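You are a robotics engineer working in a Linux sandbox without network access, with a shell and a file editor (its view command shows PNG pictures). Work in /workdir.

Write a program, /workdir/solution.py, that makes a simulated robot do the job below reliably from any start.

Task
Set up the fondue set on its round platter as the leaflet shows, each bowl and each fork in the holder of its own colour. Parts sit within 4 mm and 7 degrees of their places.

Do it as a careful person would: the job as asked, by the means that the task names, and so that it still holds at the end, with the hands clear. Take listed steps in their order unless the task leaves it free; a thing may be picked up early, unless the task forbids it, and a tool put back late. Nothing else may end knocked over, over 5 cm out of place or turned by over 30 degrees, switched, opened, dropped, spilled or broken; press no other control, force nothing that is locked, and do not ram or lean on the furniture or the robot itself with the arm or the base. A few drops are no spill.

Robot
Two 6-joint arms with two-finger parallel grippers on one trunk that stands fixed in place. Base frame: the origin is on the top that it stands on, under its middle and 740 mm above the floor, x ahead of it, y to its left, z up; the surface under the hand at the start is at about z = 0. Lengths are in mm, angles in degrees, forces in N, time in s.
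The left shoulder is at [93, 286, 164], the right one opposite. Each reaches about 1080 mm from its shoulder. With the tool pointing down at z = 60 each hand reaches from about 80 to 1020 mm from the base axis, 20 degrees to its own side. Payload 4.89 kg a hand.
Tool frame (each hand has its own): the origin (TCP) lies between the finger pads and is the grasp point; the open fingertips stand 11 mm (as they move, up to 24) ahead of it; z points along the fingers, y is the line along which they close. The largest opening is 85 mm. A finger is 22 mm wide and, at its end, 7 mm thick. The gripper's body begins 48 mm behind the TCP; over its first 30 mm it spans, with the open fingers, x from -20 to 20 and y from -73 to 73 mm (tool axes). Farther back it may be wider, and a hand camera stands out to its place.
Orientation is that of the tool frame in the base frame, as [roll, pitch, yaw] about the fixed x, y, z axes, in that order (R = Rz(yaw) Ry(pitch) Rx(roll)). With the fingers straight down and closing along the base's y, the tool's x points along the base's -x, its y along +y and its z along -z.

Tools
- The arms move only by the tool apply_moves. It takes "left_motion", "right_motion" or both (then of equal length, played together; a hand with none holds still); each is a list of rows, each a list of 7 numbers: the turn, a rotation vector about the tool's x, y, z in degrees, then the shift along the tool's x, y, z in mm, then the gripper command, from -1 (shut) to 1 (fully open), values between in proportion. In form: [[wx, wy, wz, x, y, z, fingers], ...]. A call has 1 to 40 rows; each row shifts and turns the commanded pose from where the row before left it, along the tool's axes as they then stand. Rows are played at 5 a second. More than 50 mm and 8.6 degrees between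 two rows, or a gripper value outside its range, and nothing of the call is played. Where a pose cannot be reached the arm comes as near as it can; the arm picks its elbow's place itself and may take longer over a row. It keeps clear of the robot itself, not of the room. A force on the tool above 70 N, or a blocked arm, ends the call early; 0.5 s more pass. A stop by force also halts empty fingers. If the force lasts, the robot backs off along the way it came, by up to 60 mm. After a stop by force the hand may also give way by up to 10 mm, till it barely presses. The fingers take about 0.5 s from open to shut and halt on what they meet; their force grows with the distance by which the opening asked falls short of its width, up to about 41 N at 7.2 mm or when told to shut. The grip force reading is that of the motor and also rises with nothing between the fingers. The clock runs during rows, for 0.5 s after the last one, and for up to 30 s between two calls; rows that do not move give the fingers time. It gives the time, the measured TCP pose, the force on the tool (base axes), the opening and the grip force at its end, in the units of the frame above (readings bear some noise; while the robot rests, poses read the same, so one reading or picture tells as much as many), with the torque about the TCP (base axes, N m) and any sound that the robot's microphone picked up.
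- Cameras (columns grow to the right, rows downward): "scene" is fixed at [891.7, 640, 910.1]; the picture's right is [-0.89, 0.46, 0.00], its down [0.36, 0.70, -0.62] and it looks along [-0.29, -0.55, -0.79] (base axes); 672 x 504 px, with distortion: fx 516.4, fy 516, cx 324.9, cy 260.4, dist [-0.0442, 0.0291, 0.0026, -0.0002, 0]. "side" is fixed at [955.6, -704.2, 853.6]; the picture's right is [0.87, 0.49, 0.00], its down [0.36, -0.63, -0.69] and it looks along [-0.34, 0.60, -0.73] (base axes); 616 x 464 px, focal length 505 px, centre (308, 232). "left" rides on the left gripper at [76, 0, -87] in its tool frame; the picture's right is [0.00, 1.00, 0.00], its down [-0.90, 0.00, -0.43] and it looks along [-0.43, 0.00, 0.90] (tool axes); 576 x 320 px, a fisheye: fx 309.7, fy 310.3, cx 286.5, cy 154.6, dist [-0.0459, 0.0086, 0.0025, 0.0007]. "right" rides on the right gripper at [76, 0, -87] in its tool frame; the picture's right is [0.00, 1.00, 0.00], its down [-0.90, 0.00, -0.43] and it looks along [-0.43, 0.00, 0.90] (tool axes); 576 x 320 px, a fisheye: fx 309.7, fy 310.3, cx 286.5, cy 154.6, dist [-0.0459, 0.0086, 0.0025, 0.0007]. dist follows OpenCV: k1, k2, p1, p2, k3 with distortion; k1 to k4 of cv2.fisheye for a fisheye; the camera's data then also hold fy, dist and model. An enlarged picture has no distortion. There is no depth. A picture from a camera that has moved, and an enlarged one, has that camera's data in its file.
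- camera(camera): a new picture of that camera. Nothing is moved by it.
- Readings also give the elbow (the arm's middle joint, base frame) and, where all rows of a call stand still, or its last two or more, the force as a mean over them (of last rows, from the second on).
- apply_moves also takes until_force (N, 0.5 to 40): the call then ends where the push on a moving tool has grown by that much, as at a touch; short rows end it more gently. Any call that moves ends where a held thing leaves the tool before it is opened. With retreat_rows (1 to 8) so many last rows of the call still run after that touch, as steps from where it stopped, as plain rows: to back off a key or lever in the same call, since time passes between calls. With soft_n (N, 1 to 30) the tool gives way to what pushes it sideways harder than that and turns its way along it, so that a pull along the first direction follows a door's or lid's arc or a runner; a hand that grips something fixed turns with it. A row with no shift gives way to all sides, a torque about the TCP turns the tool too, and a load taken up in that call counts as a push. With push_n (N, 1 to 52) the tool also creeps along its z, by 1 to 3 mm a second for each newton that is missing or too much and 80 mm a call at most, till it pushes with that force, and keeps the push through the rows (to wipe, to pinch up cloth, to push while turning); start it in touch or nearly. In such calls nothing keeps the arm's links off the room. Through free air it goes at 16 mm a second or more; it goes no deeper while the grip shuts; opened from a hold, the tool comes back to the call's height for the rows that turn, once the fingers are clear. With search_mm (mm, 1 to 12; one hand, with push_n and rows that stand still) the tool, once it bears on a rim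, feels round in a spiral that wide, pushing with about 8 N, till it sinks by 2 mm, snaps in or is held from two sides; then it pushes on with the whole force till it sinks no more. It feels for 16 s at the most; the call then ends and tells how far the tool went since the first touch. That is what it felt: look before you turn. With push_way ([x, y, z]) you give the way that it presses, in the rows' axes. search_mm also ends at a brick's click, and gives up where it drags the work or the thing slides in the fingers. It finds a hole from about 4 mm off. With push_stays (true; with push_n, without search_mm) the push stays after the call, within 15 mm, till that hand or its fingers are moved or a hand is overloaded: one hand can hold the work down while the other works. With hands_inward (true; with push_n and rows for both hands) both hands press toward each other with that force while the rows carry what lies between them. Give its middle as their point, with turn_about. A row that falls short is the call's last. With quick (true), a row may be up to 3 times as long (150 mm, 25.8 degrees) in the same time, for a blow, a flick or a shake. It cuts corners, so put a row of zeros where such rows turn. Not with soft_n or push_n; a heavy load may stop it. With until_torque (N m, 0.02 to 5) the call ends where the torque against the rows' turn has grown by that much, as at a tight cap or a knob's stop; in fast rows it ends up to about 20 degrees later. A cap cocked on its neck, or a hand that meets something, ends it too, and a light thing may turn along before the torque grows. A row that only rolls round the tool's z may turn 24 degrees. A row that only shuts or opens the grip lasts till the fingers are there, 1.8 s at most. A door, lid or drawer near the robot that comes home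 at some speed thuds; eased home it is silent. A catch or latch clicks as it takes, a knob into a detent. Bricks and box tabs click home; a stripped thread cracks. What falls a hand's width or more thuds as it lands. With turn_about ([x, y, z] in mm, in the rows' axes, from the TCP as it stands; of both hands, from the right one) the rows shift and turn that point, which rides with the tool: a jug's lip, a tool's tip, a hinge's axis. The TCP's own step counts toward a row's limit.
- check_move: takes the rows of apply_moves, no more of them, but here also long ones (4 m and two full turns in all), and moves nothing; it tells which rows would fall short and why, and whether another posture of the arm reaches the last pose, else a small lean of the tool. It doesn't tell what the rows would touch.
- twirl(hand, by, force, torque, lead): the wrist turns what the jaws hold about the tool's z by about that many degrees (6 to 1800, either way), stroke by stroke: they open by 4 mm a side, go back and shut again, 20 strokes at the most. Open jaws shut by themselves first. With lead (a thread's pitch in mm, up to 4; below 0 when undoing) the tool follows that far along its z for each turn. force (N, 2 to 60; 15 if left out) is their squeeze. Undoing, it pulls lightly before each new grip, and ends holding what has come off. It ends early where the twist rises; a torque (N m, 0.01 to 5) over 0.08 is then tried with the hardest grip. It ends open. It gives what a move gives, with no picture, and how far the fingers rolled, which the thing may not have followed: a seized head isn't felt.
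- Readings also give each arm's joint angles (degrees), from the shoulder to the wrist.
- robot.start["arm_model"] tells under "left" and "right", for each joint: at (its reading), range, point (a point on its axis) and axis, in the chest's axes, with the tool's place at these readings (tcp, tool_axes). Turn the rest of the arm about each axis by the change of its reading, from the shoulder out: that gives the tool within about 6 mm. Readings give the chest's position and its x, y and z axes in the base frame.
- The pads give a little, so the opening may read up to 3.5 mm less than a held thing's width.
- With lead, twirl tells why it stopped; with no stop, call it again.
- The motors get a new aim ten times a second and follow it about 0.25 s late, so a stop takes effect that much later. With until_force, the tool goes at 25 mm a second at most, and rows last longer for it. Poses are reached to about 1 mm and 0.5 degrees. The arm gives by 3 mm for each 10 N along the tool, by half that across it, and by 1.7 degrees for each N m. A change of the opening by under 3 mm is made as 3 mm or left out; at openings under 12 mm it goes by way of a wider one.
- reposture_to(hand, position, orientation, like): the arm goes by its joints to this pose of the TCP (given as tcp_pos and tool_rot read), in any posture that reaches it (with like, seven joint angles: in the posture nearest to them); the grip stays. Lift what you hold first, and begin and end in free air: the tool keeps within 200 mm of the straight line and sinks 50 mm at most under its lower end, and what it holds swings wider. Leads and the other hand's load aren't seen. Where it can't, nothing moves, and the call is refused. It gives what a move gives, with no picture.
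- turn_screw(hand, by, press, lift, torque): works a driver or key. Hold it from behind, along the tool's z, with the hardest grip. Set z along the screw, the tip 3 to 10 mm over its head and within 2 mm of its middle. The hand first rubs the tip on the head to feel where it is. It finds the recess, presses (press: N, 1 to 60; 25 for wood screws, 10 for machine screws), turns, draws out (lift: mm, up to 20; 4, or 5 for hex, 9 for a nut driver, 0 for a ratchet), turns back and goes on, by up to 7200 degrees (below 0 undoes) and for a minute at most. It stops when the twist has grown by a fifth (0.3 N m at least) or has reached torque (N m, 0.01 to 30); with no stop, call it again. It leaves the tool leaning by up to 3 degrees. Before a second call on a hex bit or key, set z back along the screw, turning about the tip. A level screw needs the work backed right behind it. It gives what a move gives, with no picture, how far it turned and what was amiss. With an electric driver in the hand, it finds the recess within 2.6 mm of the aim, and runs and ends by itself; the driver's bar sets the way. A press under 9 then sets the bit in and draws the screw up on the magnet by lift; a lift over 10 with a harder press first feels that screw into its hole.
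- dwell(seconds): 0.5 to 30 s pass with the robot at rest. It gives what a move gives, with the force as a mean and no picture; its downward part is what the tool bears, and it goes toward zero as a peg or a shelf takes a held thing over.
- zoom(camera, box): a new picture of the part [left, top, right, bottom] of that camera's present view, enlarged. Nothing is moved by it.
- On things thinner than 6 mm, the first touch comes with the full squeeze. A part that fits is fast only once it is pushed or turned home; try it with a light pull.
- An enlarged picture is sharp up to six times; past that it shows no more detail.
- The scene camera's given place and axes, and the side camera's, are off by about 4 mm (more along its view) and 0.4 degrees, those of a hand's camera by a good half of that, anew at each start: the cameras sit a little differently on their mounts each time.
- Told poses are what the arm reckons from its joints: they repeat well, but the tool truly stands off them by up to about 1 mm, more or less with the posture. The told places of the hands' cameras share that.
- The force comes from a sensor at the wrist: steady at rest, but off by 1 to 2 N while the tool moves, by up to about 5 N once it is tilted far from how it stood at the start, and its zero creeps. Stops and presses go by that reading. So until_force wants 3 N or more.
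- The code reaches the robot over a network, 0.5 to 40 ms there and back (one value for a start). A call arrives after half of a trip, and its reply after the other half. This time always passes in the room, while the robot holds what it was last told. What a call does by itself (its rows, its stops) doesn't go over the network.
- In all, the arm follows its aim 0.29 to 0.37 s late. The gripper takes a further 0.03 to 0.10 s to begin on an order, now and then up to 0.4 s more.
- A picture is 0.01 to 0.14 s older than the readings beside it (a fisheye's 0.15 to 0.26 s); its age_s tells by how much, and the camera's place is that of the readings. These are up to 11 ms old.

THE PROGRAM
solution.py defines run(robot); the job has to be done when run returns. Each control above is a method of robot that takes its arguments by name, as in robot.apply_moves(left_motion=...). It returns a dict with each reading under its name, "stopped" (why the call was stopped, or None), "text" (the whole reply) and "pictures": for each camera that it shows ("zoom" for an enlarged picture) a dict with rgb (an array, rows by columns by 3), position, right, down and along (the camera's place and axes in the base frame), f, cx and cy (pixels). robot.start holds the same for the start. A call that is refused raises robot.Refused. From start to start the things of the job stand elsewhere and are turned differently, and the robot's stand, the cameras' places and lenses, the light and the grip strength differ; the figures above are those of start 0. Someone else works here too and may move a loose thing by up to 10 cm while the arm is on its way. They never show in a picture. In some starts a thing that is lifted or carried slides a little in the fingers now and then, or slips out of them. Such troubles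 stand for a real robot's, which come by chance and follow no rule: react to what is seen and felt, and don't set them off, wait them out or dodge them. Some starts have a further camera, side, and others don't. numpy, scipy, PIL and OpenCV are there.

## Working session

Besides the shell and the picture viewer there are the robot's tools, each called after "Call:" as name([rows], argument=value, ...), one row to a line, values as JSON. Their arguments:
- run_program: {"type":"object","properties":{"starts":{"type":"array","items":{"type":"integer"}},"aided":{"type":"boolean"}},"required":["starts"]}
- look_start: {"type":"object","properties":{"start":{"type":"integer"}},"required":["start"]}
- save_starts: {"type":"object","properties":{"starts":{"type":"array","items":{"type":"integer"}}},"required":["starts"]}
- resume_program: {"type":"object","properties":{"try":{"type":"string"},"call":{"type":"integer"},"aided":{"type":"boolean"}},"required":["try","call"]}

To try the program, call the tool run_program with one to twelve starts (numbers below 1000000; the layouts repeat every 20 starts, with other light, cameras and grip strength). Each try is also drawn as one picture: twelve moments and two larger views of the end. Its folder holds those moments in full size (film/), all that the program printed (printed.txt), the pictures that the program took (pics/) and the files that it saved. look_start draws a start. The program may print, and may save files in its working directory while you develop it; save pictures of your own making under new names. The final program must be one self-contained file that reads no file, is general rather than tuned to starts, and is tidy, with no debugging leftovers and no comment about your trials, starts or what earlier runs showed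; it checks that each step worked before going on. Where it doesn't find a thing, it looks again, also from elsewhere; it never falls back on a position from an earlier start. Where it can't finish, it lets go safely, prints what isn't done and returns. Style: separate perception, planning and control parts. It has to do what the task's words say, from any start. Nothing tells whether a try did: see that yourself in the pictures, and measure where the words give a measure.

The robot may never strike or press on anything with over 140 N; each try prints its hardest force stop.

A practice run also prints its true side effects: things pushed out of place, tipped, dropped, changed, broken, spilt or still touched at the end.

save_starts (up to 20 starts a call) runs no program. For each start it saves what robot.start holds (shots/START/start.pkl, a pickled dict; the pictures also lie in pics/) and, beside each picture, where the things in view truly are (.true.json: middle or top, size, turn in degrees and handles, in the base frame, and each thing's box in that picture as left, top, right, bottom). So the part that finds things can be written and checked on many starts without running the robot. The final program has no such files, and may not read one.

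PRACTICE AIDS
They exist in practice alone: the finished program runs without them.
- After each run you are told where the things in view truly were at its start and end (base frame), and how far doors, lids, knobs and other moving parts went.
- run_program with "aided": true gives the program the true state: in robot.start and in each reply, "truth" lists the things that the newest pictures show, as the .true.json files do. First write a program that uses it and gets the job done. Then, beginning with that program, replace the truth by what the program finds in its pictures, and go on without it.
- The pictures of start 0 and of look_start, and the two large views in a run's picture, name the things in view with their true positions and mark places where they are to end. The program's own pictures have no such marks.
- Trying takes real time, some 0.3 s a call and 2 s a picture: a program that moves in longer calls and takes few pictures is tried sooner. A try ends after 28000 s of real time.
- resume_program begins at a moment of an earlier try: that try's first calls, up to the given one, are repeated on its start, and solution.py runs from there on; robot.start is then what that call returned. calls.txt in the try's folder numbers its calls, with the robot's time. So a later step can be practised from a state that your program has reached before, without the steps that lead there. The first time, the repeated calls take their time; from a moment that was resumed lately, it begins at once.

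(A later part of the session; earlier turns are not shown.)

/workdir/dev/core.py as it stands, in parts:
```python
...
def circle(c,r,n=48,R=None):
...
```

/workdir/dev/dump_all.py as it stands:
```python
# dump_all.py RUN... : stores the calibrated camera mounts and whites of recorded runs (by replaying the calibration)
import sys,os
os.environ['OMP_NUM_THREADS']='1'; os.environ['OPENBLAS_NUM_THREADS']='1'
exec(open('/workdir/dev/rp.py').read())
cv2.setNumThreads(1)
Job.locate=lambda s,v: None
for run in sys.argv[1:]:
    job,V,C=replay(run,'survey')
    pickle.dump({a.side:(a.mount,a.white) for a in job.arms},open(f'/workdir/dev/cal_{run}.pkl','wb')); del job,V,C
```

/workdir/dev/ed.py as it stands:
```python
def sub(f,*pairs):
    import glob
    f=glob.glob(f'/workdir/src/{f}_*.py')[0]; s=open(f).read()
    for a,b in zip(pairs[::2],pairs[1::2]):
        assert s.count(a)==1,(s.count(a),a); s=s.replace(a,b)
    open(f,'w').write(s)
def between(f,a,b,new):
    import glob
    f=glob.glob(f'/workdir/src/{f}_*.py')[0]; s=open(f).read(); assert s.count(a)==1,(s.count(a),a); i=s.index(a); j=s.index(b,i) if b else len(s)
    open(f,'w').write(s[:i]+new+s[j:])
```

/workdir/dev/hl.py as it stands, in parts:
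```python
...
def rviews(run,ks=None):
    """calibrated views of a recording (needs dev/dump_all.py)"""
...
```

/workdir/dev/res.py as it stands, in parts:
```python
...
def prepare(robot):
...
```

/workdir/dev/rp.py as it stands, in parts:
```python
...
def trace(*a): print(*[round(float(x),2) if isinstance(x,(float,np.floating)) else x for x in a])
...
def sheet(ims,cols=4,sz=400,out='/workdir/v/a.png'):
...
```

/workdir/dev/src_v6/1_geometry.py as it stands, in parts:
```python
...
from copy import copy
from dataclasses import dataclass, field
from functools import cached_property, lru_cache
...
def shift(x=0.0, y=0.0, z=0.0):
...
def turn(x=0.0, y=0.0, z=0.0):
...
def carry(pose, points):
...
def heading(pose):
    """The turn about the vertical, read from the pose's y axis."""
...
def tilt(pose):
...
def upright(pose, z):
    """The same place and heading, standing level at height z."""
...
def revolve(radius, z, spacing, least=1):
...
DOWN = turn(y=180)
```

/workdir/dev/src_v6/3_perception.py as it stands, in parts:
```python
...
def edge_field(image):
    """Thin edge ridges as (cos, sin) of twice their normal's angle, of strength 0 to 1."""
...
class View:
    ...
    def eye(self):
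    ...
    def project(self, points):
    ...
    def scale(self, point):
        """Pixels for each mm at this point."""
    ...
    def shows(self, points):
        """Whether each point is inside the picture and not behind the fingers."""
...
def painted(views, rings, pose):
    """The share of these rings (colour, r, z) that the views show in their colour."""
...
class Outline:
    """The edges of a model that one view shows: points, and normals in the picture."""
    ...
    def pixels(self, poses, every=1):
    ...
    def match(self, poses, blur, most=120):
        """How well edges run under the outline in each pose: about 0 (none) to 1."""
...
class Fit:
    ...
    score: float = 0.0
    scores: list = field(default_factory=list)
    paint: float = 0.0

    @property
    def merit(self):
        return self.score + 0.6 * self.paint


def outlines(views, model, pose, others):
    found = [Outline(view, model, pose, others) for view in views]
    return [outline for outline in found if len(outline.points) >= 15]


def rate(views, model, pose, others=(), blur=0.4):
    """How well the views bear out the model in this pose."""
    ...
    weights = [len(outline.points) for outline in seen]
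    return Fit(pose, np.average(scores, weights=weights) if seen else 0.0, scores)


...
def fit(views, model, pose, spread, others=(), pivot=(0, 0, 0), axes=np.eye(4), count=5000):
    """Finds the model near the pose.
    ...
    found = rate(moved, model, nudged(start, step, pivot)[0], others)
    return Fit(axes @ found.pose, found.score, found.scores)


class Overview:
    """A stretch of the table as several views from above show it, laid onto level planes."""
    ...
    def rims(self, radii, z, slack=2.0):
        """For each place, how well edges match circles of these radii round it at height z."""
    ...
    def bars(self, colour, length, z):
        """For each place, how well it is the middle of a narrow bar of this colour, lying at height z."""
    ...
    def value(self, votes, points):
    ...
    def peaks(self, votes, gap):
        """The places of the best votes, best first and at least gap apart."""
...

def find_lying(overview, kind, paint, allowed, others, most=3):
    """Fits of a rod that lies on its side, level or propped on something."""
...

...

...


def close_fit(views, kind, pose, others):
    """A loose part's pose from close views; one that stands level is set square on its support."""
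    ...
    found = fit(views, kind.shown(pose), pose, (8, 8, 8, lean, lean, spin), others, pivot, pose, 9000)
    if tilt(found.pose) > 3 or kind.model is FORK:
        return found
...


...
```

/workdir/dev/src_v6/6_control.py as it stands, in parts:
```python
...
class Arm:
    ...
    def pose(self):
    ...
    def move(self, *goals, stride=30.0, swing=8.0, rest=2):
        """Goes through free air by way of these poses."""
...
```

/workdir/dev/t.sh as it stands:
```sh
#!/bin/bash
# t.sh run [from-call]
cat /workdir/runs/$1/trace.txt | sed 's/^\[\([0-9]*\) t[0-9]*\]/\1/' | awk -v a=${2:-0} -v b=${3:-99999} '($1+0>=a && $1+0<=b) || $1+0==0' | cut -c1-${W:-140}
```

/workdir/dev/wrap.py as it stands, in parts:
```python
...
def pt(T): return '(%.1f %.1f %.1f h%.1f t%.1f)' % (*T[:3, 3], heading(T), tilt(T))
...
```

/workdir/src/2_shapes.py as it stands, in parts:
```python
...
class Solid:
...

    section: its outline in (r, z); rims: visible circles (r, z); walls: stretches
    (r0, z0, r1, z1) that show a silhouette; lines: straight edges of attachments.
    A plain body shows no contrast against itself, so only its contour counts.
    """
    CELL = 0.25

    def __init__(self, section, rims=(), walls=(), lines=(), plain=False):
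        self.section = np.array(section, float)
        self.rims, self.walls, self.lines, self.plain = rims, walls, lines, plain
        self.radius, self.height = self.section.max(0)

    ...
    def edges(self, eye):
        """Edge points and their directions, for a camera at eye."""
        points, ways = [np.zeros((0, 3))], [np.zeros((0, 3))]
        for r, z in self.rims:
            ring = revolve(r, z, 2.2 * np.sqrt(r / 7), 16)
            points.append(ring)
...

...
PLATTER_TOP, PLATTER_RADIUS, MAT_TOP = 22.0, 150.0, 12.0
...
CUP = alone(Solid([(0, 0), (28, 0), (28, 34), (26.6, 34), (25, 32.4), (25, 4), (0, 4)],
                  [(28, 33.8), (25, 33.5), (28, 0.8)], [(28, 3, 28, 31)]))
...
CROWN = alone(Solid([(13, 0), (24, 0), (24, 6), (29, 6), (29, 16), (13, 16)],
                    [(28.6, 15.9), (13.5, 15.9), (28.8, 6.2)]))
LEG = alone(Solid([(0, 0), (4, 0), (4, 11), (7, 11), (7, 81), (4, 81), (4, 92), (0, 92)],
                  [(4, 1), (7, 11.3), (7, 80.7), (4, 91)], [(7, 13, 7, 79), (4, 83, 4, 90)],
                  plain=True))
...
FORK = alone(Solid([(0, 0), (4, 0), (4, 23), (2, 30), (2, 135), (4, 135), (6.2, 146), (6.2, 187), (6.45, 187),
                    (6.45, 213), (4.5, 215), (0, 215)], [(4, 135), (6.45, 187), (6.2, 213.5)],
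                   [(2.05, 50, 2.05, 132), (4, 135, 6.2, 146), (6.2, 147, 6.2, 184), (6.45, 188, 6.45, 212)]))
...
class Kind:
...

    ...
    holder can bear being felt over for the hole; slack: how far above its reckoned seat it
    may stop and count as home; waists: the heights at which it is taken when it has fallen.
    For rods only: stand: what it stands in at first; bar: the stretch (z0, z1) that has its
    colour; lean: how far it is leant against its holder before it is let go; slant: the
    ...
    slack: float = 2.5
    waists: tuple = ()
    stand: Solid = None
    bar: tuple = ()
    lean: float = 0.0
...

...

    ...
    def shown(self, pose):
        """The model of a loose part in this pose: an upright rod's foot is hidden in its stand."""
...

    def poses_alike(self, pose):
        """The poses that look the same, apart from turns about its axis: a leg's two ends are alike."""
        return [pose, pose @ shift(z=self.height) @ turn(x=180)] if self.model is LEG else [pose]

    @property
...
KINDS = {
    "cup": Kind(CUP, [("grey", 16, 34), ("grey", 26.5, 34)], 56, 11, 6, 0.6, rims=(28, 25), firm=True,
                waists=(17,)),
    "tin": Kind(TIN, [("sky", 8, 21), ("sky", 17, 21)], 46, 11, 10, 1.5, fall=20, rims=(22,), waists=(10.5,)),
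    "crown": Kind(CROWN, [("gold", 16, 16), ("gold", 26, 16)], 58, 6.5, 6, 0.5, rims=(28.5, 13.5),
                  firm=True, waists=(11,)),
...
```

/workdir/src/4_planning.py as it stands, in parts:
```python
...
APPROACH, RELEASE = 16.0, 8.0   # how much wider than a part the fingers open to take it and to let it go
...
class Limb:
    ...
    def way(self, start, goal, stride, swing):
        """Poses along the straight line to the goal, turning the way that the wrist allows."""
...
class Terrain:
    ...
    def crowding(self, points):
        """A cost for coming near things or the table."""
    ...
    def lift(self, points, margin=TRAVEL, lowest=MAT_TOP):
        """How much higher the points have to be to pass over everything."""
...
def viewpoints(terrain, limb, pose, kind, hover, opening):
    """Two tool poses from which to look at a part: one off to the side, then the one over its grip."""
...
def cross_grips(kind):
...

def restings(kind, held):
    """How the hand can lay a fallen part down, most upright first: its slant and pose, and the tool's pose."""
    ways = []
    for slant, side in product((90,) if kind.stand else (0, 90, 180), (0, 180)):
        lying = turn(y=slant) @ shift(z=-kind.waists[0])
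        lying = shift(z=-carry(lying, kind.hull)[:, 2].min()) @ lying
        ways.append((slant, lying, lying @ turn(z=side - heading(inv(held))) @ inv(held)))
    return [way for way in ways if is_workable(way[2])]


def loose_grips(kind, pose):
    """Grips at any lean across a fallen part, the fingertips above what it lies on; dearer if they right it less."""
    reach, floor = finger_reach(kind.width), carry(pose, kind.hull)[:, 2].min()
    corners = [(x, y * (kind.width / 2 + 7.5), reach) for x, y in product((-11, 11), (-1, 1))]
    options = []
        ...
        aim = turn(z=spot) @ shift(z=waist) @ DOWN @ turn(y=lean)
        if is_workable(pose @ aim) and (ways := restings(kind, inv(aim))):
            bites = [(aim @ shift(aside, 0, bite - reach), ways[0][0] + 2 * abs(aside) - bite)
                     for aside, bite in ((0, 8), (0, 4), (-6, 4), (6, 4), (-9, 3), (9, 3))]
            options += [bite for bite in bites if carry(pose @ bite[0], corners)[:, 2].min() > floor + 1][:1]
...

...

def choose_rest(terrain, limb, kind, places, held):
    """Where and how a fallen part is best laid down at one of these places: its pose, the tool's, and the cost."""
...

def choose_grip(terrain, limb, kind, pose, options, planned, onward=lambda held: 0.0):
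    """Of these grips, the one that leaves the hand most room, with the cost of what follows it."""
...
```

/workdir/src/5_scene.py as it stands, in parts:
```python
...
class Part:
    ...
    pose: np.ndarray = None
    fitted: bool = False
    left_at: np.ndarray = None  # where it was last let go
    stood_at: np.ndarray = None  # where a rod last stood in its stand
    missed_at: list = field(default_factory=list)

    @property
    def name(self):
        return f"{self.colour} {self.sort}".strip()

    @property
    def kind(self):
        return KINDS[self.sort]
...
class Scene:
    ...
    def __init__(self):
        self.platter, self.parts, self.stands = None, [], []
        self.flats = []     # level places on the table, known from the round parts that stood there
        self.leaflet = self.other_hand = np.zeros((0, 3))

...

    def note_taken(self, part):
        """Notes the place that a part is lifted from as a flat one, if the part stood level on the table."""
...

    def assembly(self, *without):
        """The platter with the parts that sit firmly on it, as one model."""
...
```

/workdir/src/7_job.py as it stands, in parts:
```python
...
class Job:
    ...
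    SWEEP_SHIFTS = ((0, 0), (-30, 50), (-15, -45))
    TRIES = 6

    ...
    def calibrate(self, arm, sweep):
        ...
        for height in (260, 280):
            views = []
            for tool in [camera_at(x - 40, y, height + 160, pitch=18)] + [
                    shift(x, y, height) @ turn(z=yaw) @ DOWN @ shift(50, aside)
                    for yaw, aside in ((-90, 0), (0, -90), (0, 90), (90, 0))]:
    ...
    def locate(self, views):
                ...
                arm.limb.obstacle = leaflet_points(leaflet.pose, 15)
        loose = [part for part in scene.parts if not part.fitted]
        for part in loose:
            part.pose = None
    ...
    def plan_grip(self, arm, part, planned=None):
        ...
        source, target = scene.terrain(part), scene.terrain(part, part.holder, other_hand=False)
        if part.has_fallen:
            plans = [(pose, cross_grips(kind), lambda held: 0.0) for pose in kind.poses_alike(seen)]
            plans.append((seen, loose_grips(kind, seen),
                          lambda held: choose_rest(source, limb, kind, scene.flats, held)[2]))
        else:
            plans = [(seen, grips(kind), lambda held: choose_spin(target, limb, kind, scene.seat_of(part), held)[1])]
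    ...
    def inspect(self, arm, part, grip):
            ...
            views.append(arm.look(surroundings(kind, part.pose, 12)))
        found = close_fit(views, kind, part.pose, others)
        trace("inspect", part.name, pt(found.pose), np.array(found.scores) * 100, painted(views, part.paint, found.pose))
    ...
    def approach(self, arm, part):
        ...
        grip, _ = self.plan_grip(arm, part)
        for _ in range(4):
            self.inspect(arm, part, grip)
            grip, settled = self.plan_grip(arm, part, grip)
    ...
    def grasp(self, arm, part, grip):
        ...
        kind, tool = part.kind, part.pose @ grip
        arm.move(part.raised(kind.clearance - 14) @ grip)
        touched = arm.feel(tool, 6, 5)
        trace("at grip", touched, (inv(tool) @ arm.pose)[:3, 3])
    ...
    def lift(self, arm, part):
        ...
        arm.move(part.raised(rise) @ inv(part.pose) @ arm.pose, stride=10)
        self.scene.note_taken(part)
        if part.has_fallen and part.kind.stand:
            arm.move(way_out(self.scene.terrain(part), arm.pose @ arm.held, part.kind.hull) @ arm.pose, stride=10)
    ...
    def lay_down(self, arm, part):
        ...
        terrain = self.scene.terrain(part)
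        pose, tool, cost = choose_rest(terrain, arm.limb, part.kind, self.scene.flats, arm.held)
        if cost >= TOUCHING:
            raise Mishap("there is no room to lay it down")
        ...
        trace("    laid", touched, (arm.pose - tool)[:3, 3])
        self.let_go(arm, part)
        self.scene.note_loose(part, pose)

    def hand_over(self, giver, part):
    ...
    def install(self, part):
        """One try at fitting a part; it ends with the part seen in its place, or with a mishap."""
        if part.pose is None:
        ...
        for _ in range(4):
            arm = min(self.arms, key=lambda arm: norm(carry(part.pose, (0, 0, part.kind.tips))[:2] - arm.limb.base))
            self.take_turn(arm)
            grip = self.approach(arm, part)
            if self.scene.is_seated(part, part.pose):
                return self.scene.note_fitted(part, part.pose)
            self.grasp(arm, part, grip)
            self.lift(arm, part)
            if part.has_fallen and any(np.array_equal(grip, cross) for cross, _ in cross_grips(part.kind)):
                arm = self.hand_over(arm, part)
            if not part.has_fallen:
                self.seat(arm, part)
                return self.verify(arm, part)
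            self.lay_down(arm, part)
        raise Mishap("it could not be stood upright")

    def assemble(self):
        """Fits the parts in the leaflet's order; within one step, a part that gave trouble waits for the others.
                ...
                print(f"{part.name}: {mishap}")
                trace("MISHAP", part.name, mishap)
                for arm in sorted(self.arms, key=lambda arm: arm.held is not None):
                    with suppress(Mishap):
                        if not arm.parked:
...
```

View /workdir/v/a.png

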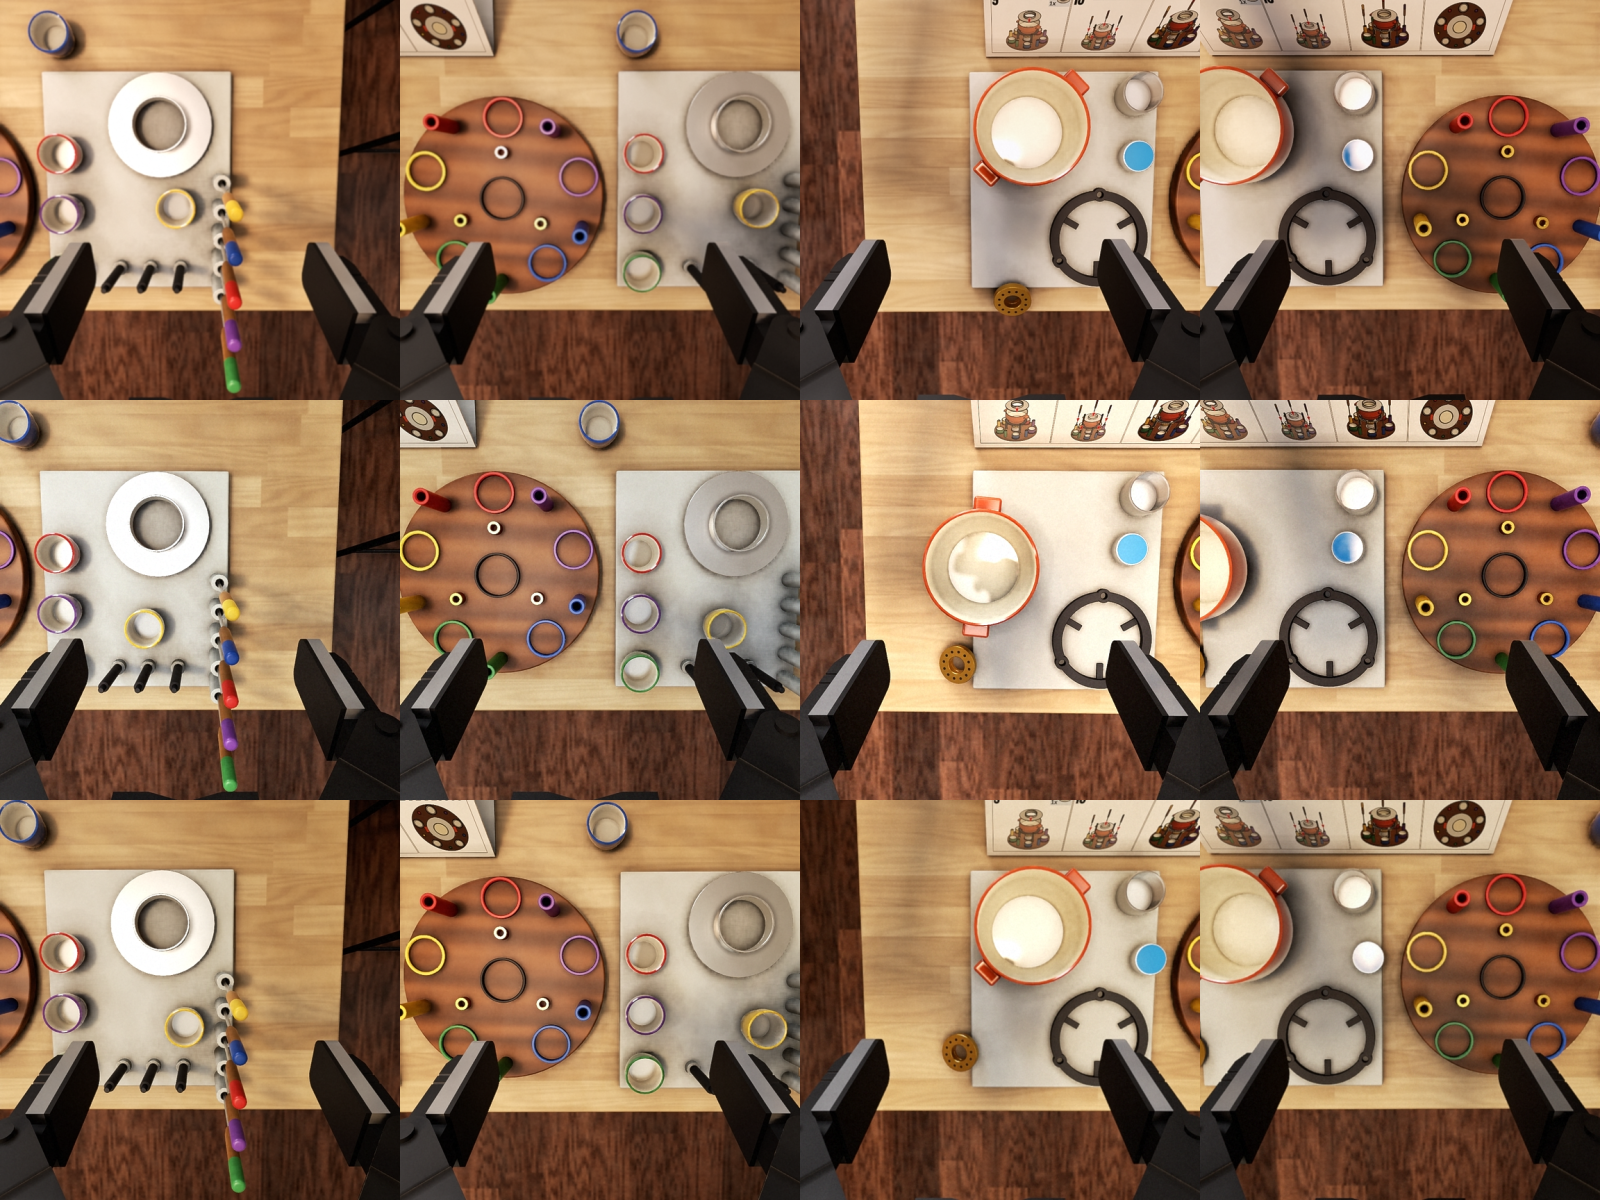

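```bash
cd /workdir && cat > /tmp/e.py <<'E'
exec(open('/workdir/dev/ed.py').read())
sub(2,'''    section: its outline in (r, z); rims: visible circles (r, z); walls: stretches
    (r0, z0, r1, z1) that show a silhouette; lines: straight edges of attachments.
''','''    section: its outline in (r, z); rims: visible circles (r, z); walls: stretches
    (r0, z0, r1, z1) that show a silhouette; lines: straight edges of attachments;
    soles: circles that show only from below.
''',
'''lines=(), plain=False):
        self.section = np.array(section, float)
        self.rims, self.walls, self.lines, self.plain = rims, walls, lines, plain
''','''lines=(), soles=(), plain=False):
        self.section = np.array(section, float)
        self.rims, self.walls, self.lines, self.soles, self.plain = rims, walls, lines, soles, plain
''',
'''        for r, z in self.rims:
''','''        for r, z in (*self.rims, *self.soles) if eye[2] < 0 else self.rims:
''',
'''[(28.6, 15.9), (13.5, 15.9), (28.8, 6.2)]))''','''[(28.6, 15.9), (13.5, 15.9), (28.8, 6.2)], soles=[(23.8, 0.1), (13.2, 0.1)]))''')
E
python3 /tmp/e.py
cat > dev/j6.py <<'E'


def run(robot):
    """lays round parts on their side, looks round, turns them upside down, looks round"""
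    global restings
    job = prepare(robot); job.take_stock(); sc = job.scene; plain = restings; fallen = Part.has_fallen
    parts = [p for p in sc.parts if p.name in NAMES]
    for p in parts: sc.note_taken(p)
    for want in (90, 180):
        restings = lambda kind, held: [w for w in plain(kind, held) if w[0] == want]
        Part.has_fallen = property(lambda s: True)
        for part in parts:
            arm = min(job.arms, key=lambda arm: norm(part.pose[:2, 3] - arm.limb.base))
            try:
                job.take_turn(arm); grip = job.approach(arm, part); job.grasp(arm, part, grip); job.lift(arm, part); job.lay_down(arm, part)
                trace('LAID', part.name, pt(part.pose), part.pose[:3, 2])
            except Mishap as m:
                trace('MISHAP', part.name, m)
                with suppress(Mishap): job.free_hand(arm, part)
        trace('SWEEP'); job.sweep()
E
python3 build.py dev/res.py dev/j6.py "RUN='025_start14'" DONE=0 "PL=(572.4,8,-2.2)" "NAMES=('cup','tin','crown','red bowl','yellow bowl')"
```

```text
1968 lines
```

Call:
resume_program(try="025_start14", call=54, aided=true)

```text
start 14: the program ran to its end; ended at 476 s after 198 calls; force stops 0; side effects: none; picture: runs/034_start14/film.png
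truly, at the start (base frame, mm): fondue platter middle [573.0, 8.0, 41.0], turned 88.0 degrees; burner cup middle [423.0, -208.0, 29.0], turned 90.0 degrees; fuel gel tin middle [510.0, -205.0, 23.0], turned 90.0 degrees; burner crown middle [729.0, -386.0, 15.0], turned -104.0 degrees; trivet leg middle [680.0, 292.0, 59.0], turned 90.0 degrees; trivet leg middle [680.0, 338.0, 59.0], turned 90.0 degrees; trivet leg middle [680.0, 384.0, 59.0], turned 90.0 degrees; trivet ring middle [633.0, -255.0, 17.0], turned 90.0 degrees; fondue pan middle [475.0, -365.0, 48.0], turned 135.0 degrees; splash guard middle [465.0, 355.0, 25.0], turned 90.0 degrees; sauce bowl middle [507.0, 214.0, 30.0], turned 90.0 degrees; fondue fork middle [629.0, 442.0, 119.0], turned 90.0 degrees; sauce bowl middle [585.0, 379.0, 30.0], turned 103.0 degrees; fondue fork middle [553.0, 442.0, 119.0], turned 90.0 degrees; sauce bowl middle [680.0, 214.0, 30.0], turned 90.0 degrees; fondue fork middle [705.0, 442.0, 119.0], turned 90.0 degrees
truly, at the end (base frame, mm): fondue platter middle [573.0, 8.0, 41.0], turned 88.0 degrees; burner cup middle [419.0, -205.0, 39.0], turned 130.0 degrees; fuel gel tin middle [510.0, -205.0, 23.0], turned 90.0 degrees; burner crown middle [729.0, -386.0, 15.0], turned -104.0 degrees; trivet leg middle [680.0, 292.0, 59.0], turned 90.0 degrees; trivet leg middle [680.0, 338.0, 59.0], turned 90.0 degrees; trivet leg middle [680.0, 384.0, 59.0], turned 90.0 degrees; trivet ring middle [633.0, -255.0, 17.0], turned 90.0 degrees; fondue pan middle [475.0, -365.0, 48.0], turned 135.0 degrees; splash guard middle [465.0, 355.0, 25.0], turned 90.0 degrees; sauce bowl middle [543.0, 199.0, 30.0], turned -102.0 degrees; fondue fork middle [629.0, 442.0, 119.0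], turned 90.0 degrees; sauce bowl middle [589.0, 395.0, 38.0], turned -24.0 degrees; fondue fork middle [553.0, 442.0, 119.0], turned 90.0 degrees; sauce bowl middle [680.0, 214.0, 30.0], turned 90.0 degrees; fondue fork middle [705.0, 442.0, 119.0], turned 90.0 degrees
calls 198 sim 476.1 cpu 76
```

```bash
cd /workdir && W=170 dev/t.sh 034_start14 | grep -v spot
```

```text
30 stock (572.5 8.0 -0.0 h-2.3 t0.0) 0.46
30 grip cup (422.8 -200.5 39.0 h-90.0 t40.0) 165.39
34 inspect cup (422.5 -208.7 12.0 h0.0 t0.0) [53.3 52.5] 0.71
34 grip cup (422.5 -201.0 38.2 h-90.0 t40.0) 160.41
36 at grip False [-0.2  0.1 -0.7]
37   confirm (0.0 0.9 0.2 h-0.0 t0.0) 0.48 0.48
39 lifted 56.1
39 lay down (409.5 -219.6 40.0 h40.0 t90.0) (430.0 -202.4 48.0 h40.0 t49.9) 80.01
42     laid True [ 0.1 -0.8 -0.5]
44 LAID cup (409.5 -219.6 40.0 h40.0 t90.0) [0.8 0.6 0. ]
44 grip tin (519.0 -207.5 38.9 h-15.0 t50.0) 179.39
48 inspect tin (510.3 -203.2 15.1 h-0.2 t8.5) [68.9] 0.69
48 MISHAP tin it is not where it was seen
51 grip crown (721.8 -379.2 29.9 h-28.5 t42.8) 1164.91
55 inspect crown (725.9 -385.8 8.5 h0.1 t19.7) [49.5 53.2] 0.49
55 grip crown (725.0 -377.0 32.2 h136.8 t56.8) 1250.66
60 inspect crown (726.4 -386.0 7.6 h0.0 t19.6) [53.2 63.3] 0.99
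60 grip crown (725.4 -377.2 31.3 h136.8 t56.8) 1247.98
64 inspect crown (726.4 -385.7 8.0 h-0.1 t19.7) [50.5 61. ] 0.99
64 grip crown (725.4 -377.0 31.7 h136.8 t56.5) 1244.42
68 inspect crown (726.6 -385.4 8.3 h-0.2 t19.7) [55.1 61.9] 0.99
68 grip crown (727.7 -378.4 33.4 h-43.3 t46.7) 1170.75
68 MISHAP crown there is no room to take hold of it
73 grip red bowl (498.1 212.0 48.8 h-165.0 t50.0) 85.62
77 inspect red bowl (506.6 213.9 12.0 h0.0 t0.0) [59.5 73.2] 0.95
77 grip red bowl (497.6 211.5 47.3 h-165.0 t50.0) 80.61
79 at grip False [ 0.1 -0.   0.1]
80   confirm (0.3 -0.0 0.3 h0.0 t0.0) 0.76 0.93
82 lifted 53.9
82 lay down (532.4 204.5 39.9 h160.0 t90.0) (499.1 216.6 49.1 h-20.0 t39.9) 4.26
85     laid True [0.4 0.2 0.5]
87 LAID red bowl (532.4 204.5 39.9 h160.0 t90.0) [-0.9  0.3  0. ]
87 grip yellow bowl (578.7 373.4 49.6 h45.0 t40.0) 167.05
91 inspect yellow bowl (584.2 378.5 12.0 h0.0 t0.0) [70.7 69.1] 0.87
91 grip yellow bowl (578.6 373.0 48.8 h45.0 t40.0) 162.04
93 at grip False [0.2 0.5 0.4]
94   confirm (-0.1 0.2 -0.3 h0.0 t0.1) 0.5 0.66
96 lifted 55.7
96 lay down (589.0 405.6 39.9 h-100.0 t90.0) (582.6 369.8 47.7 h-100.0 t49.7) 82.82
99     laid True [ 0.7 -0.4  0.3]
101 LAID yellow bowl (589.0 405.6 39.9 h-100.0 t90.0) [-0.2 -1.   0. ]
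101 SWEEP
129 grip cup (418.1 -215.5 48.9 h40.0 t42.3) 3125.84
133 inspect cup (405.8 -216.0 39.9 h39.5 t89.7) [53.8 51.6] 0.99
133 grip cup (414.5 -211.9 48.8 h39.5 t42.6) 3206.09
137 inspect cup (405.9 -215.9 39.4 h38.9 t89.5) [55.7 52.5] 0.98
137 grip cup (414.6 -211.9 48.3 h39.1 t42.8) 3238.1
141 inspect cup (406.1 -216.0 39.4 h39.3 t89.3) [53.8 51.9] 0.98
141 grip cup (414.7 -212.0 48.4 h39.5 t42.9) 3268.22
145 inspect cup (406.2 -215.8 39.4 h39.1 t89.6) [53.2 54.5] 0.99
145 grip cup (414.8 -211.8 48.4 h39.2 t42.7) 3267.62
145 MISHAP cup there is no room to take hold of it
148 MISHAP tin the right arm cannot reach it
151 MISHAP crown the right arm cannot reach it
156 grip red bowl (515.3 210.7 47.7 h-20.0 t50.0) 264.98
160 inspect red bowl (532.8 194.7 41.2 h148.0 t89.3) [1.] 0.0
160 MISHAP red bowl it is not where it was seen
163 grip yellow bowl (583.2 386.7 48.9 h-100.0 t42.3) 1502.8
167 inspect yellow bowl (589.0 405.6 39.9 h-100.0 t90.0) [] 0.0
167 MISHAP yellow bowl it is not where it was seen
170 SWEEP
```

```bash
cd /workdir && cp dev/cal_025_start14.pkl dev/cal_034_start14.pkl && cat > /tmp/a.py <<'E'
exec(open('/workdir/dev/hl.py').read())
V=rviews('034_start14',set(range(100,200)))
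ims=[]
def crop(v,p,r=70):
    u=v.project(np.array([p],float))[0]; s=v.scale(np.array(p,float))*r
    M=np.float32([[200/s,0,200-u[0]*200/s],[0,200/s,200-u[1]*200/s]]); return cv2.warpAffine(v.rgb,M,(400,400))
for p in((419,-205,39),(589,395,38),(543,199,30)):
    L=[(k,v) for k,v in V.items() if 101<k<130 and v.shows(np.array([p],float))[0]]
    print([k for k,_ in L]); ims+=[crop(v,p) for k,v in L[:4]]
sheet(ims,4,330)
E
python3 /tmp/a.py
```

```text
[119, 121, 123, 125]
[104, 106, 110, 112, 114]
[104, 108, 110, 112, 114]
```

View /workdir/v/a.png

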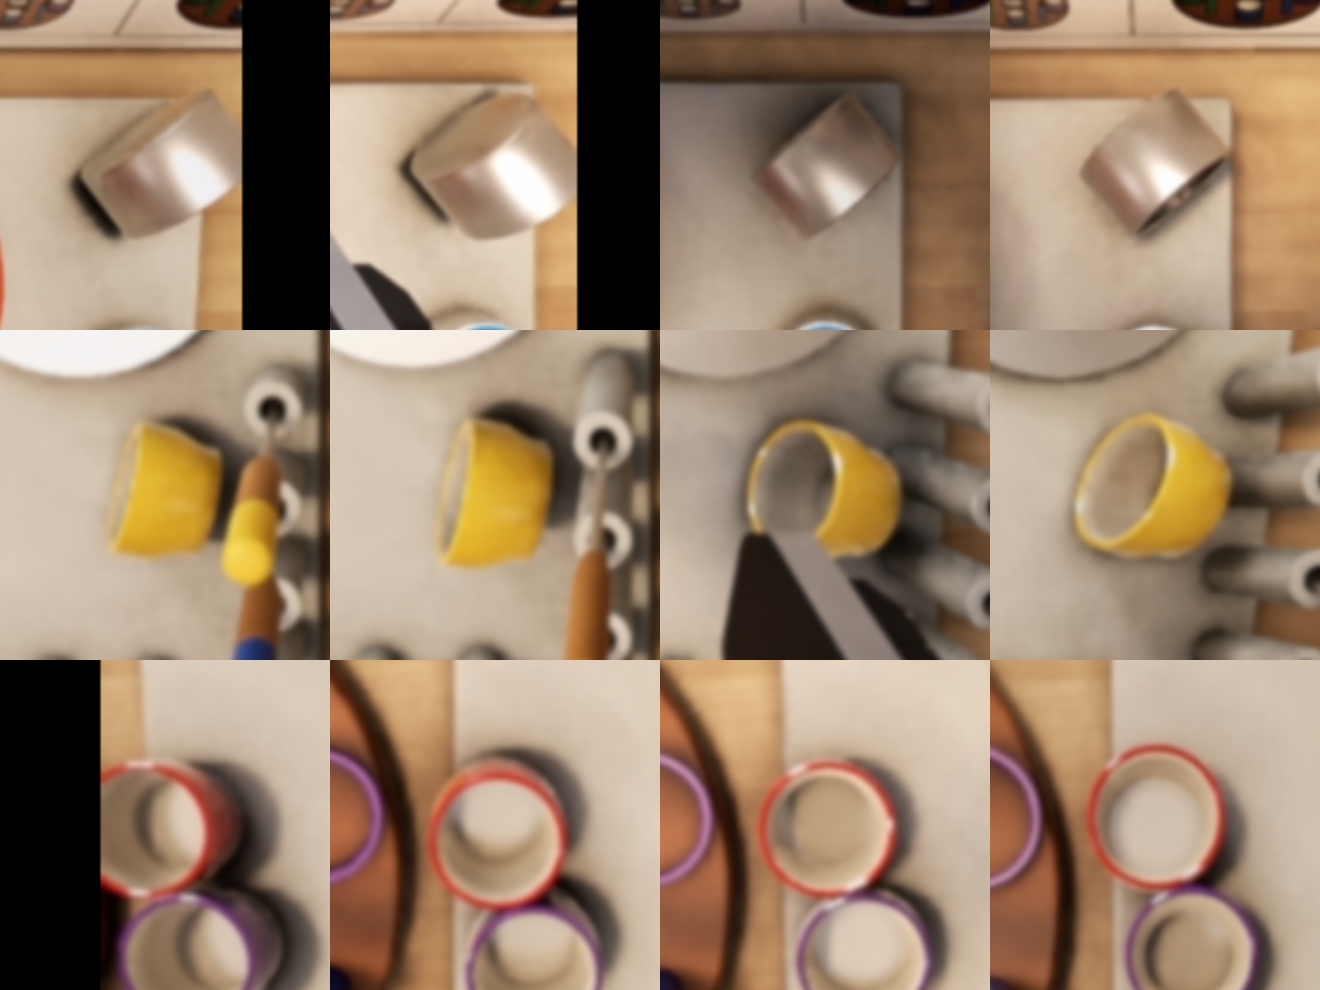

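```bash
cd /workdir && cat > /tmp/e.py <<'E'
exec(open('/workdir/dev/ed.py').read())
# ---- shapes
sub(2,'''    may stop and count as home; waists: the heights at which it is taken when it has fallen.
''','''    may stop and count as home; waists: the heights at which it is taken when it has fallen;
    flank: the colour that it then shows, if that is another.
''','''    waists: tuple = ()
''','''    waists: tuple = ()
    flank: str = ""
''',
'''fall=20, rims=(22,), waists=(10.5,)),''','''fall=20, rims=(22,),
                waists=(10.5,), flank="grey"),''',
'''        return [pose, pose @ shift(z=self.height) @ turn(x=180)] if self.model is LEG else [pose]
''','''        return [pose, self.reversed(pose)] if self.model is LEG else [pose]
''',
'''    def poses_alike(self, pose):''','''    def reversed(self, pose):
        """The pose in the same place with its ends exchanged."""
        return pose @ shift(z=self.height) @ turn(x=180)

    def poses_alike(self, pose):''')
# ---- perception
sub(3,'''    scores: list = field(default_factory=list)
    paint: float = 0.0
''','''    scores: list = field(default_factory=list)
    edges: int = 0
    paint: float = 0.0
''','''        return self.score + 0.6 * self.paint
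''','''        return self.score + 0.6 * self.paint

    @property
    def evidence(self):
        """How much of the pictures it explains; unlike the score, this favours the fit that shows more edges."""
        return self.edges * (self.score - 0.25)
''','''if seen else 0.0, scores)''','''if seen else 0.0, scores, sum(weights))''',
'''    return Fit(axes @ found.pose, found.score, found.scores)''','''    return replace(found, pose=axes @ found.pose)''')
sub(1,'import dataclass, field','import dataclass, field, replace')
between(3,'def find_lying(','def close_fit(','''def find_fallen(overview, kind, paint, allowed, others, supports, most=4):
    """Fits of a part that lies on its side or upside down, level or propped on something."""
    views, colour, (low, high) = overview.views, paint[0][0], kind.bar or (0, kind.height)
    middle, heights = (low + high) / 2, [support + kind.radius for support in supports]
    if kind.bar:
        layers = [overview.bars(colour, high - low, z) for z in heights]
        paint = [(colour, 2, z) for z in np.linspace(low, high, 6)[1:-1]]
    else:
        layers = [overview.paint([(colour, 5, 0), (colour, 13, 0)], z)
                  + 4 * overview.rims([kind.radius - 3, middle], z, 3) for z in heights]

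    def best_slope(level):
        poses = np.array([level @ turn(z=yaw) @ turn(y=slope) @ shift(z=-middle)
                          for yaw, slope in product((-3, 0, 3), range(-18, 19, 6))])
        seen = outlines(views, kind.model, poses[len(poses) // 2], ())
        scores = sum((outline.match(poses, 2.5) for outline in seen), np.zeros(len(poses))) / (len(seen) + 1)
        return Fit(poses[scores.argmax()], scores.max())

    fits = []
    for centre in islice(filter(allowed, overview.peaks(np.max(layers, axis=0), 25)), most):
        z = heights[np.argmax([overview.value(layer, centre[None]) for layer in layers])]
        slants = (90, 55) if kind.bar and z > 40 else (90,)
        guesses = [best_slope(shift(*centre, z) @ turn(z=angle) @ turn(y=slant))
                   for angle, slant in product(range(0, 360, 9 if kind.bar else 20), slants)]
        poses = [guess.pose for guess in sorted(guesses, key=lambda guess: -guess.score)[:3]]
        if not kind.bar:
            poses.append(kind.reversed(shift(*centre, z - kind.radius)))
        for pose in poses:
            spread = (12, 6, 10, 5, 8, 0) if kind.bar else (12, 12, 12, 18, 18, 0)
            fits.append(fit(views, kind.model, pose, spread, others, (0, 0, middle), pose))
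            fits[-1].paint = painted(views, paint, fits[-1].pose)
    return fits


def find_flats(overview):
    """Level places well inside the table's edges: they lie wholly on a grey mat, or wholly off the mats."""
    places = np.array(list(product(range(420, 661, 30), range(-480, 481, 30))))
    shares = overview.value(overview.paint([("grey", r, 0) for r in (15, 30, 42)], MAT_TOP), places)
    return [shift(*place, MAT_TOP * (share > 0.5)) for place, share in zip(places, shares) if abs(share - 0.5) > 0.42]


''')
between(3,'def close_fit(','    if tilt(found.pose) > 3 or kind.model is FORK','''def close_fit(views, kind, pose, others, either_way=False):
    """A loose part's pose from close views; one that stands level is set square on its support."""
    pivot, spin = (0, 0, kind.paint[-1][2]), 8 * bool(kind.period)
    lean = 9 if kind.stand else 20 if kind.radius < 30 else 6
    found = fit(views, kind.shown(pose), pose, (8, 8, 8, lean, lean, spin), others, pivot, pose, 9000)
    if either_way:
        pose = kind.reversed(found.pose)
        other = fit(views, kind.model, pose, (5, 5, 9, 10, 10, 0), others, (0, 0, kind.height / 2), pose, 9000)
        trace("  either way", pt(found.pose), found.score, found.evidence, pt(other.pose), other.score, other.evidence)
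        found = max(found, other, key=lambda each: each.evidence)
''')
# ---- planning
between(4,'def restings(','def loose_grips(','''def restings(kind, held):
    """How the hand can lay a fallen part down, most upright first: its slant and pose, and the tool's pose.

    A round part that is let go at the second of these slants settles upright by itself.
    """
    ways = []
    for slant, side in product((90,) if kind.stand else (0, 30, 80, 98, 140, 180), (0, 180)):
        lying = turn(y=slant) @ shift(z=-kind.waists[0])
        lying = shift(z=-carry(lying, kind.hull)[:, 2].min()) @ lying
        ways.append((slant, lying, lying @ turn(z=side - heading(inv(held))) @ inv(held)))
    return [way for way in ways if is_workable(way[2])]


''')
sub(4,'ways[0][0] + 2 * abs(aside) - bite)','ways[0][0] + (lean_of / 12) ** 2 + 2 * abs(aside) - bite)',
'''        if is_workable(pose @ aim) and (ways := restings(kind, inv(aim))):
''','''        if is_workable(pose @ aim) and (ways := restings(kind, inv(aim))):
            lean_of = tilt(pose @ aim @ DOWN)
''')
between(4,'def choose_rest(','def choose_grip(','''def open_places(terrain, limb, flats):
    """Of these level places, the few within easy reach that have most room round them."""
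    funnel = np.vstack([revolve(r, 0.6 * r, 12) for r in range(20, 200, 20)])
    near = [flat for flat in flats if 300 < norm(flat[:2, 3] - limb.base) < 560]
    near.sort(key=lambda flat: terrain.lift(carry(flat, funnel), 8, 0) + flat[2, 3] + 0.02 * abs(flat[1, 3]))
    return near[:12:2]


def choose_rest(terrain, limb, kind, places, held):
    """Where and how a fallen part is best laid down at one of these places: its pose, the tool's, and the cost."""
    best, ways = (None, None, np.inf), restings(kind, held)
    for (slant, lying, tool), place, yaw in product(ways, places, range(0, 360, 20)):
        at, cost = place @ turn(z=yaw), slant - ways[0][0]
        if cost < best[2]:
            cost += posture_cost(terrain, limb, at @ tool, kind.width + RELEASE, 80)
        if cost < best[2]:
            hull = carry(shift(z=2) @ at @ lying, kind.hull)
            cost += terrain.crowding(hull) + max(0.0, hull[:, 0].max() - 690)
            best = min(best, (at @ lying, at @ tool, cost), key=lambda option: option[2])
    return best


''')
# ---- scene
between(5,'    def note_taken(','    def assembly(','')
sub(5,'''        self.flats = []     # level places on the table, known from the round parts that stood there
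''','''        self.flats = []     # level places on the table, where a part can be laid down
''','''    fitted: bool = False
''','''    fitted: bool = False
    upset: bool = False         # whether something went wrong with it, so that it may lie anywhere and anyhow
''','''    @property
    def is_standing_rod(self):''','''    @property
    def fallen_paint(self):
        return [(self.kind.flank or colour, r, z) for colour, r, z in self.paint]

    @property
    def is_standing_rod(self):''')
# ---- job
sub(7,'''        self.scene.note_taken(part)
''','','TRIES = 6','TRIES = 8',
'''        loose = [part for part in scene.parts if not part.fitted]
''','''        scene.flats, loose = find_flats(overview), [part for part in scene.parts if not part.fitted]
''',
'''            plans.append((seen, loose_grips(kind, seen),
                          lambda held: choose_rest(source, limb, kind, scene.flats, held)[2]))
''','''            places = open_places(source, limb, scene.flats)
            plans.append((seen, loose_grips(kind, seen), lambda held: choose_rest(source, limb, kind, places, held)[2]))
''',
'''        views = []
        for tool in viewpoints(terrain, arm.limb, part.pose, kind, part.raised(kind.clearance) @ grip, arm.asked):
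''','''        views, hover = [], part.raised(kind.clearance) @ grip
        if part.has_fallen:
            hover = upright(hover, hover[2, 3] + kind.radius) @ DOWN
        for tool in viewpoints(terrain, arm.limb, part.pose, kind, hover, arm.asked):
''',
'''close_fit(views, kind, part.pose, others)''','''close_fit(views, kind, part.pose, others, part.upset and bool(kind.waists) and not kind.stand)''',
'''        arm.move(part.raised(kind.clearance - 14) @ grip)
''','''        if part.has_fallen:
            self.travel(arm, part.raised(kind.clearance) @ grip, self.scene.terrain())
        arm.move(part.raised(kind.clearance - 14) @ grip)
''',
'''        pose, tool, cost = choose_rest(terrain, arm.limb, part.kind, self.scene.flats, arm.held)
''','''        places = open_places(terrain, arm.limb, self.scene.flats)
        pose, tool, cost = choose_rest(terrain, arm.limb, part.kind, places, arm.held)
''',
'''        self.let_go(arm, part)
        self.scene.note_loose(part, pose)
''','''        part.left_at = pose
        self.let_go(arm, part)
''',
'''                trace("MISHAP", part.name, mishap)
''','''                trace("MISHAP", part.name, mishap)
                part.upset = True
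''')
between(7,'''        for _ in range(4):
            arm = min(self.arms''','    def assemble(','''        arm = min(self.arms, key=lambda arm: norm(carry(part.pose, (0, 0, part.kind.tips))[:2] - arm.limb.base))
        self.take_turn(arm)
        grip = self.approach(arm, part)
        if self.scene.is_seated(part, part.pose):
            return self.scene.note_fitted(part, part.pose)
        self.grasp(arm, part, grip)
        self.lift(arm, part)
        if part.has_fallen:
            if not any(np.array_equal(grip, cross) for cross, _ in cross_grips(part.kind)):
                return self.lay_down(arm, part)
            arm = self.hand_over(arm, part)
        self.seat(arm, part)
        self.verify(arm, part)

''')
sub(7,'''"""One try at fitting a part; it ends with the part seen in its place, or with a mishap."""''','''"""One try at a part: it ends seen in its place, or laid down better if it had fallen, or in a mishap."""''')
E
python3 /tmp/e.py
cat > /tmp/a.py <<'E'
exec(open('/workdir/dev/hl.py').read())
V=rviews('034_start14',set(range(102,130))); ov=Overview(list(V.values()))
for name,paint in(('cup',[('grey',16,34),('grey',26.5,34)]),('bowl',[('yellow',26.4,35)])):
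    t=time.time(); F=find_fallen(ov,KINDS[name],paint,lambda p:True,(),(0,12,25),most=8); print(name,time.time()-t)
    for i in range(0,len(F),4):
        f=max(F[i:i+4],key=lambda f:f.score); print('  ',pt(f.pose@shift(z=17)),f.pose[:3,2],'%.2f %.2f %d'%(f.score,f.paint,f.evidence),np.round([g.score for g in F[i:i+4]],2))
fl={(int(f[0,3]),int(f[1,3])):int(f[2,3]) for f in find_flats(ov)}
for x in range(420,661,30): print(''.join({0:'t',12:'M',None:'.'}[fl.get((x,y))] for y in range(-480,481,30)))
E
python3 /tmp/a.py
```

```text
cup 16.317127466201782
   (544.2 200.0 26.7 h-179.8 t170.3) [ 0.04  0.16 -0.99] 0.39 0.70 47 [0.19 0.15 0.19 0.39]
   (339.3 204.5 20.2 h-179.9 t175.4) [ 0.03  0.07 -1.  ] 0.41 0.72 46 [0.18 0.17 0.15 0.41]
   (684.7 214.0 17.5 h-179.9 t175.8) [ 0.07  0.03 -1.  ] 0.37 0.92 30 [0.19 0.16 0.24 0.37]
   (598.9 216.4 24.6 h-179.8 t166.2) [ 0.04  0.24 -0.97] 0.33 0.91 30 [0.18 0.17 0.23 0.33]
   (463.7 353.3 21.8 h179.8 t171.1) [-0.04  0.15 -0.99] 0.32 1.00 25 [0.22 0.2  0.2  0.32]
   (417.8 -206.0 32.8 h-179.8 t171.7) [ 0.06  0.13 -0.99] 0.19 0.97 -17 [0.15 0.17 0.16 0.19]
   (468.8 362.7 20.9 h180.0 t177.1) [ 0.03 -0.04 -1.  ] 0.28 1.00 10 [0.21 0.23 0.19 0.28]
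   (518.9 336.9 30.8 h-19.9 t70.6) [ 0.89 -0.31  0.33] 0.12 1.00 -76 [0.12 0.11 0.08 0.07]
bowl 13.684018850326538
   (588.2 395.2 38.8 h-108.0 t74.4) [-0.27 -0.92  0.27] 0.40 0.54 72 [0.38 0.29 0.4  0.26]
   (614.6 -114.5 28.7 h-178.6 t162.2) [ 0.21  0.22 -0.95] 0.18 0.04 -12 [0.17 0.13 0.14 0.18]
   (540.8 120.9 17.4 h179.6 t168.5) [ 0.19 -0.07 -0.98] 0.40 0.00 31 [0.16 0.17 0.18 0.4 ]
   (530.5 -103.7 30.1 h-179.6 t165.8) [ 0.06  0.24 -0.97] 0.48 0.58 41 [0.2  0.22 0.16 0.48]
   (453.7 10.8 15.9 h-179.1 t165.3) [-0.19 -0.16 -0.97] 0.35 0.00 24 [0.24 0.22 0.23 0.35]
   (665.4 -65.2 13.9 h179.9 t170.7) [ 0.16 -0.02 -0.99] 0.32 0.01 14 [0.24 0.23 0.2  0.32]
   (671.3 71.9 14.7 h179.6 t168.8) [ 0.18 -0.08 -0.98] 0.35 0.00 21 [0.19 0.24 0.24 0.35]
   (512.1 -206.1 17.3 h179.8 t172.5) [ 0.12 -0.05 -0.99] 0.36 0.00 36 [0.12 0.1  0.13 0.36]
.........M...........MMMMMMMMMM..
...MM...MM......t.....MMMMMMMMM..
...MMM.MM....ttttttt...MMMMMMMM..
....MM.M....tttttttt....MMMMMMM..
.....M.M....tttttttt.....MMMM....
...MM.......ttttttttt....MMM.....
MMMMM.......ttttttttt...MMMM.....
MMMMM..MM...tttttt..t...MMMMM....
MMMMM..MM....ttttt......MMMM.....
```

```bash
cd /workdir && cat > /tmp/a.py <<'E'
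exec(open('/workdir/dev/hl.py').read())
V=rviews('034_start14',set(range(102,130))); vs=list(V.values())
T=shift(406.1,-216,39.4)@turn(z=39.3)@turn(y=89.5)
f=fit(vs,CUP,T,(3,3,3,3,3,0),(),(0,0,17),T); print(pt(f.pose),f.score,f.scores)
ims=[]
def crop(v,im,p,r=60):
    u=v.project(np.array([p],float))[0]; s=v.scale(np.array(p,float))*r
    M=np.float32([[200/s,0,200-u[0]*200/s],[0,200/s,200-u[1]*200/s]]); return cv2.warpAffine(im,M,(400,400)),M
for v in vs:
    if v.shows(T[None,:3,3])[0]:
        im,M=crop(v,v.rgb,(419,-205,39)); o=Outline(v,CUP,f.pose)
        for u in o.pixels(f.pose[None])[0]: cv2.circle(im,tuple(int(a) for a in M@[*u,1]),1,(0,255,255),-1)
        ims.append(im); e=edge_field(v.image); ims.append(crop(v,np.uint8(np.clip(norm(e,axis=2)*255,0,255))[...,None].repeat(3,2),(419,-205,39))[0])
sheet(ims,4,330)
for b in(2.5,4,6):
    print(b,[round(rate(vs,CUP,shift(417.8,-206,40)@turn(z=a)@turn(y=90)@shift(z=-17),blur=b).score,2) for a in range(0,360,20)])
E
python3 /tmp/a.py
```

```text
(405.8 -215.9 39.3 h39.8 t90.3) 0.319403137648579 [0.356214314699173, 0.4138723313808441, 0.189968541264534, 0.3277114927768707]
2.5 [np.float64(0.06), np.float64(0.13), np.float64(0.31), np.float64(0.16), np.float64(0.06), np.float64(0.17), np.float64(0.16), np.float64(0.17), np.float64(0.13), np.float64(0.03), np.float64(0.11), np.float64(0.34), np.float64(0.2), np.float64(0.13), np.float64(0.2), np.float64(0.2), np.float64(0.19), np.float64(0.15)]
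4 [np.float64(0.08), np.float64(0.16), np.float64(0.34), np.float64(0.18), np.float64(0.08), np.float64(0.2), np.float64(0.2), np.float64(0.22), np.float64(0.16), np.float64(0.05), np.float64(0.15), np.float64(0.37), np.float64(0.23), np.float64(0.16), np.float64(0.24), np.float64(0.24), np.float64(0.25), np.float64(0.19)]
6 [np.float64(0.1), np.float64(0.18), np.float64(0.32), np.float64(0.18), np.float64(0.08), np.float64(0.21), np.float64(0.23), np.float64(0.26), np.float64(0.2), np.float64(0.09), np.float64(0.19), np.float64(0.37), np.float64(0.23), np.float64(0.18), np.float64(0.26), np.float64(0.27), np.float64(0.3), np.float64(0.22)]
```

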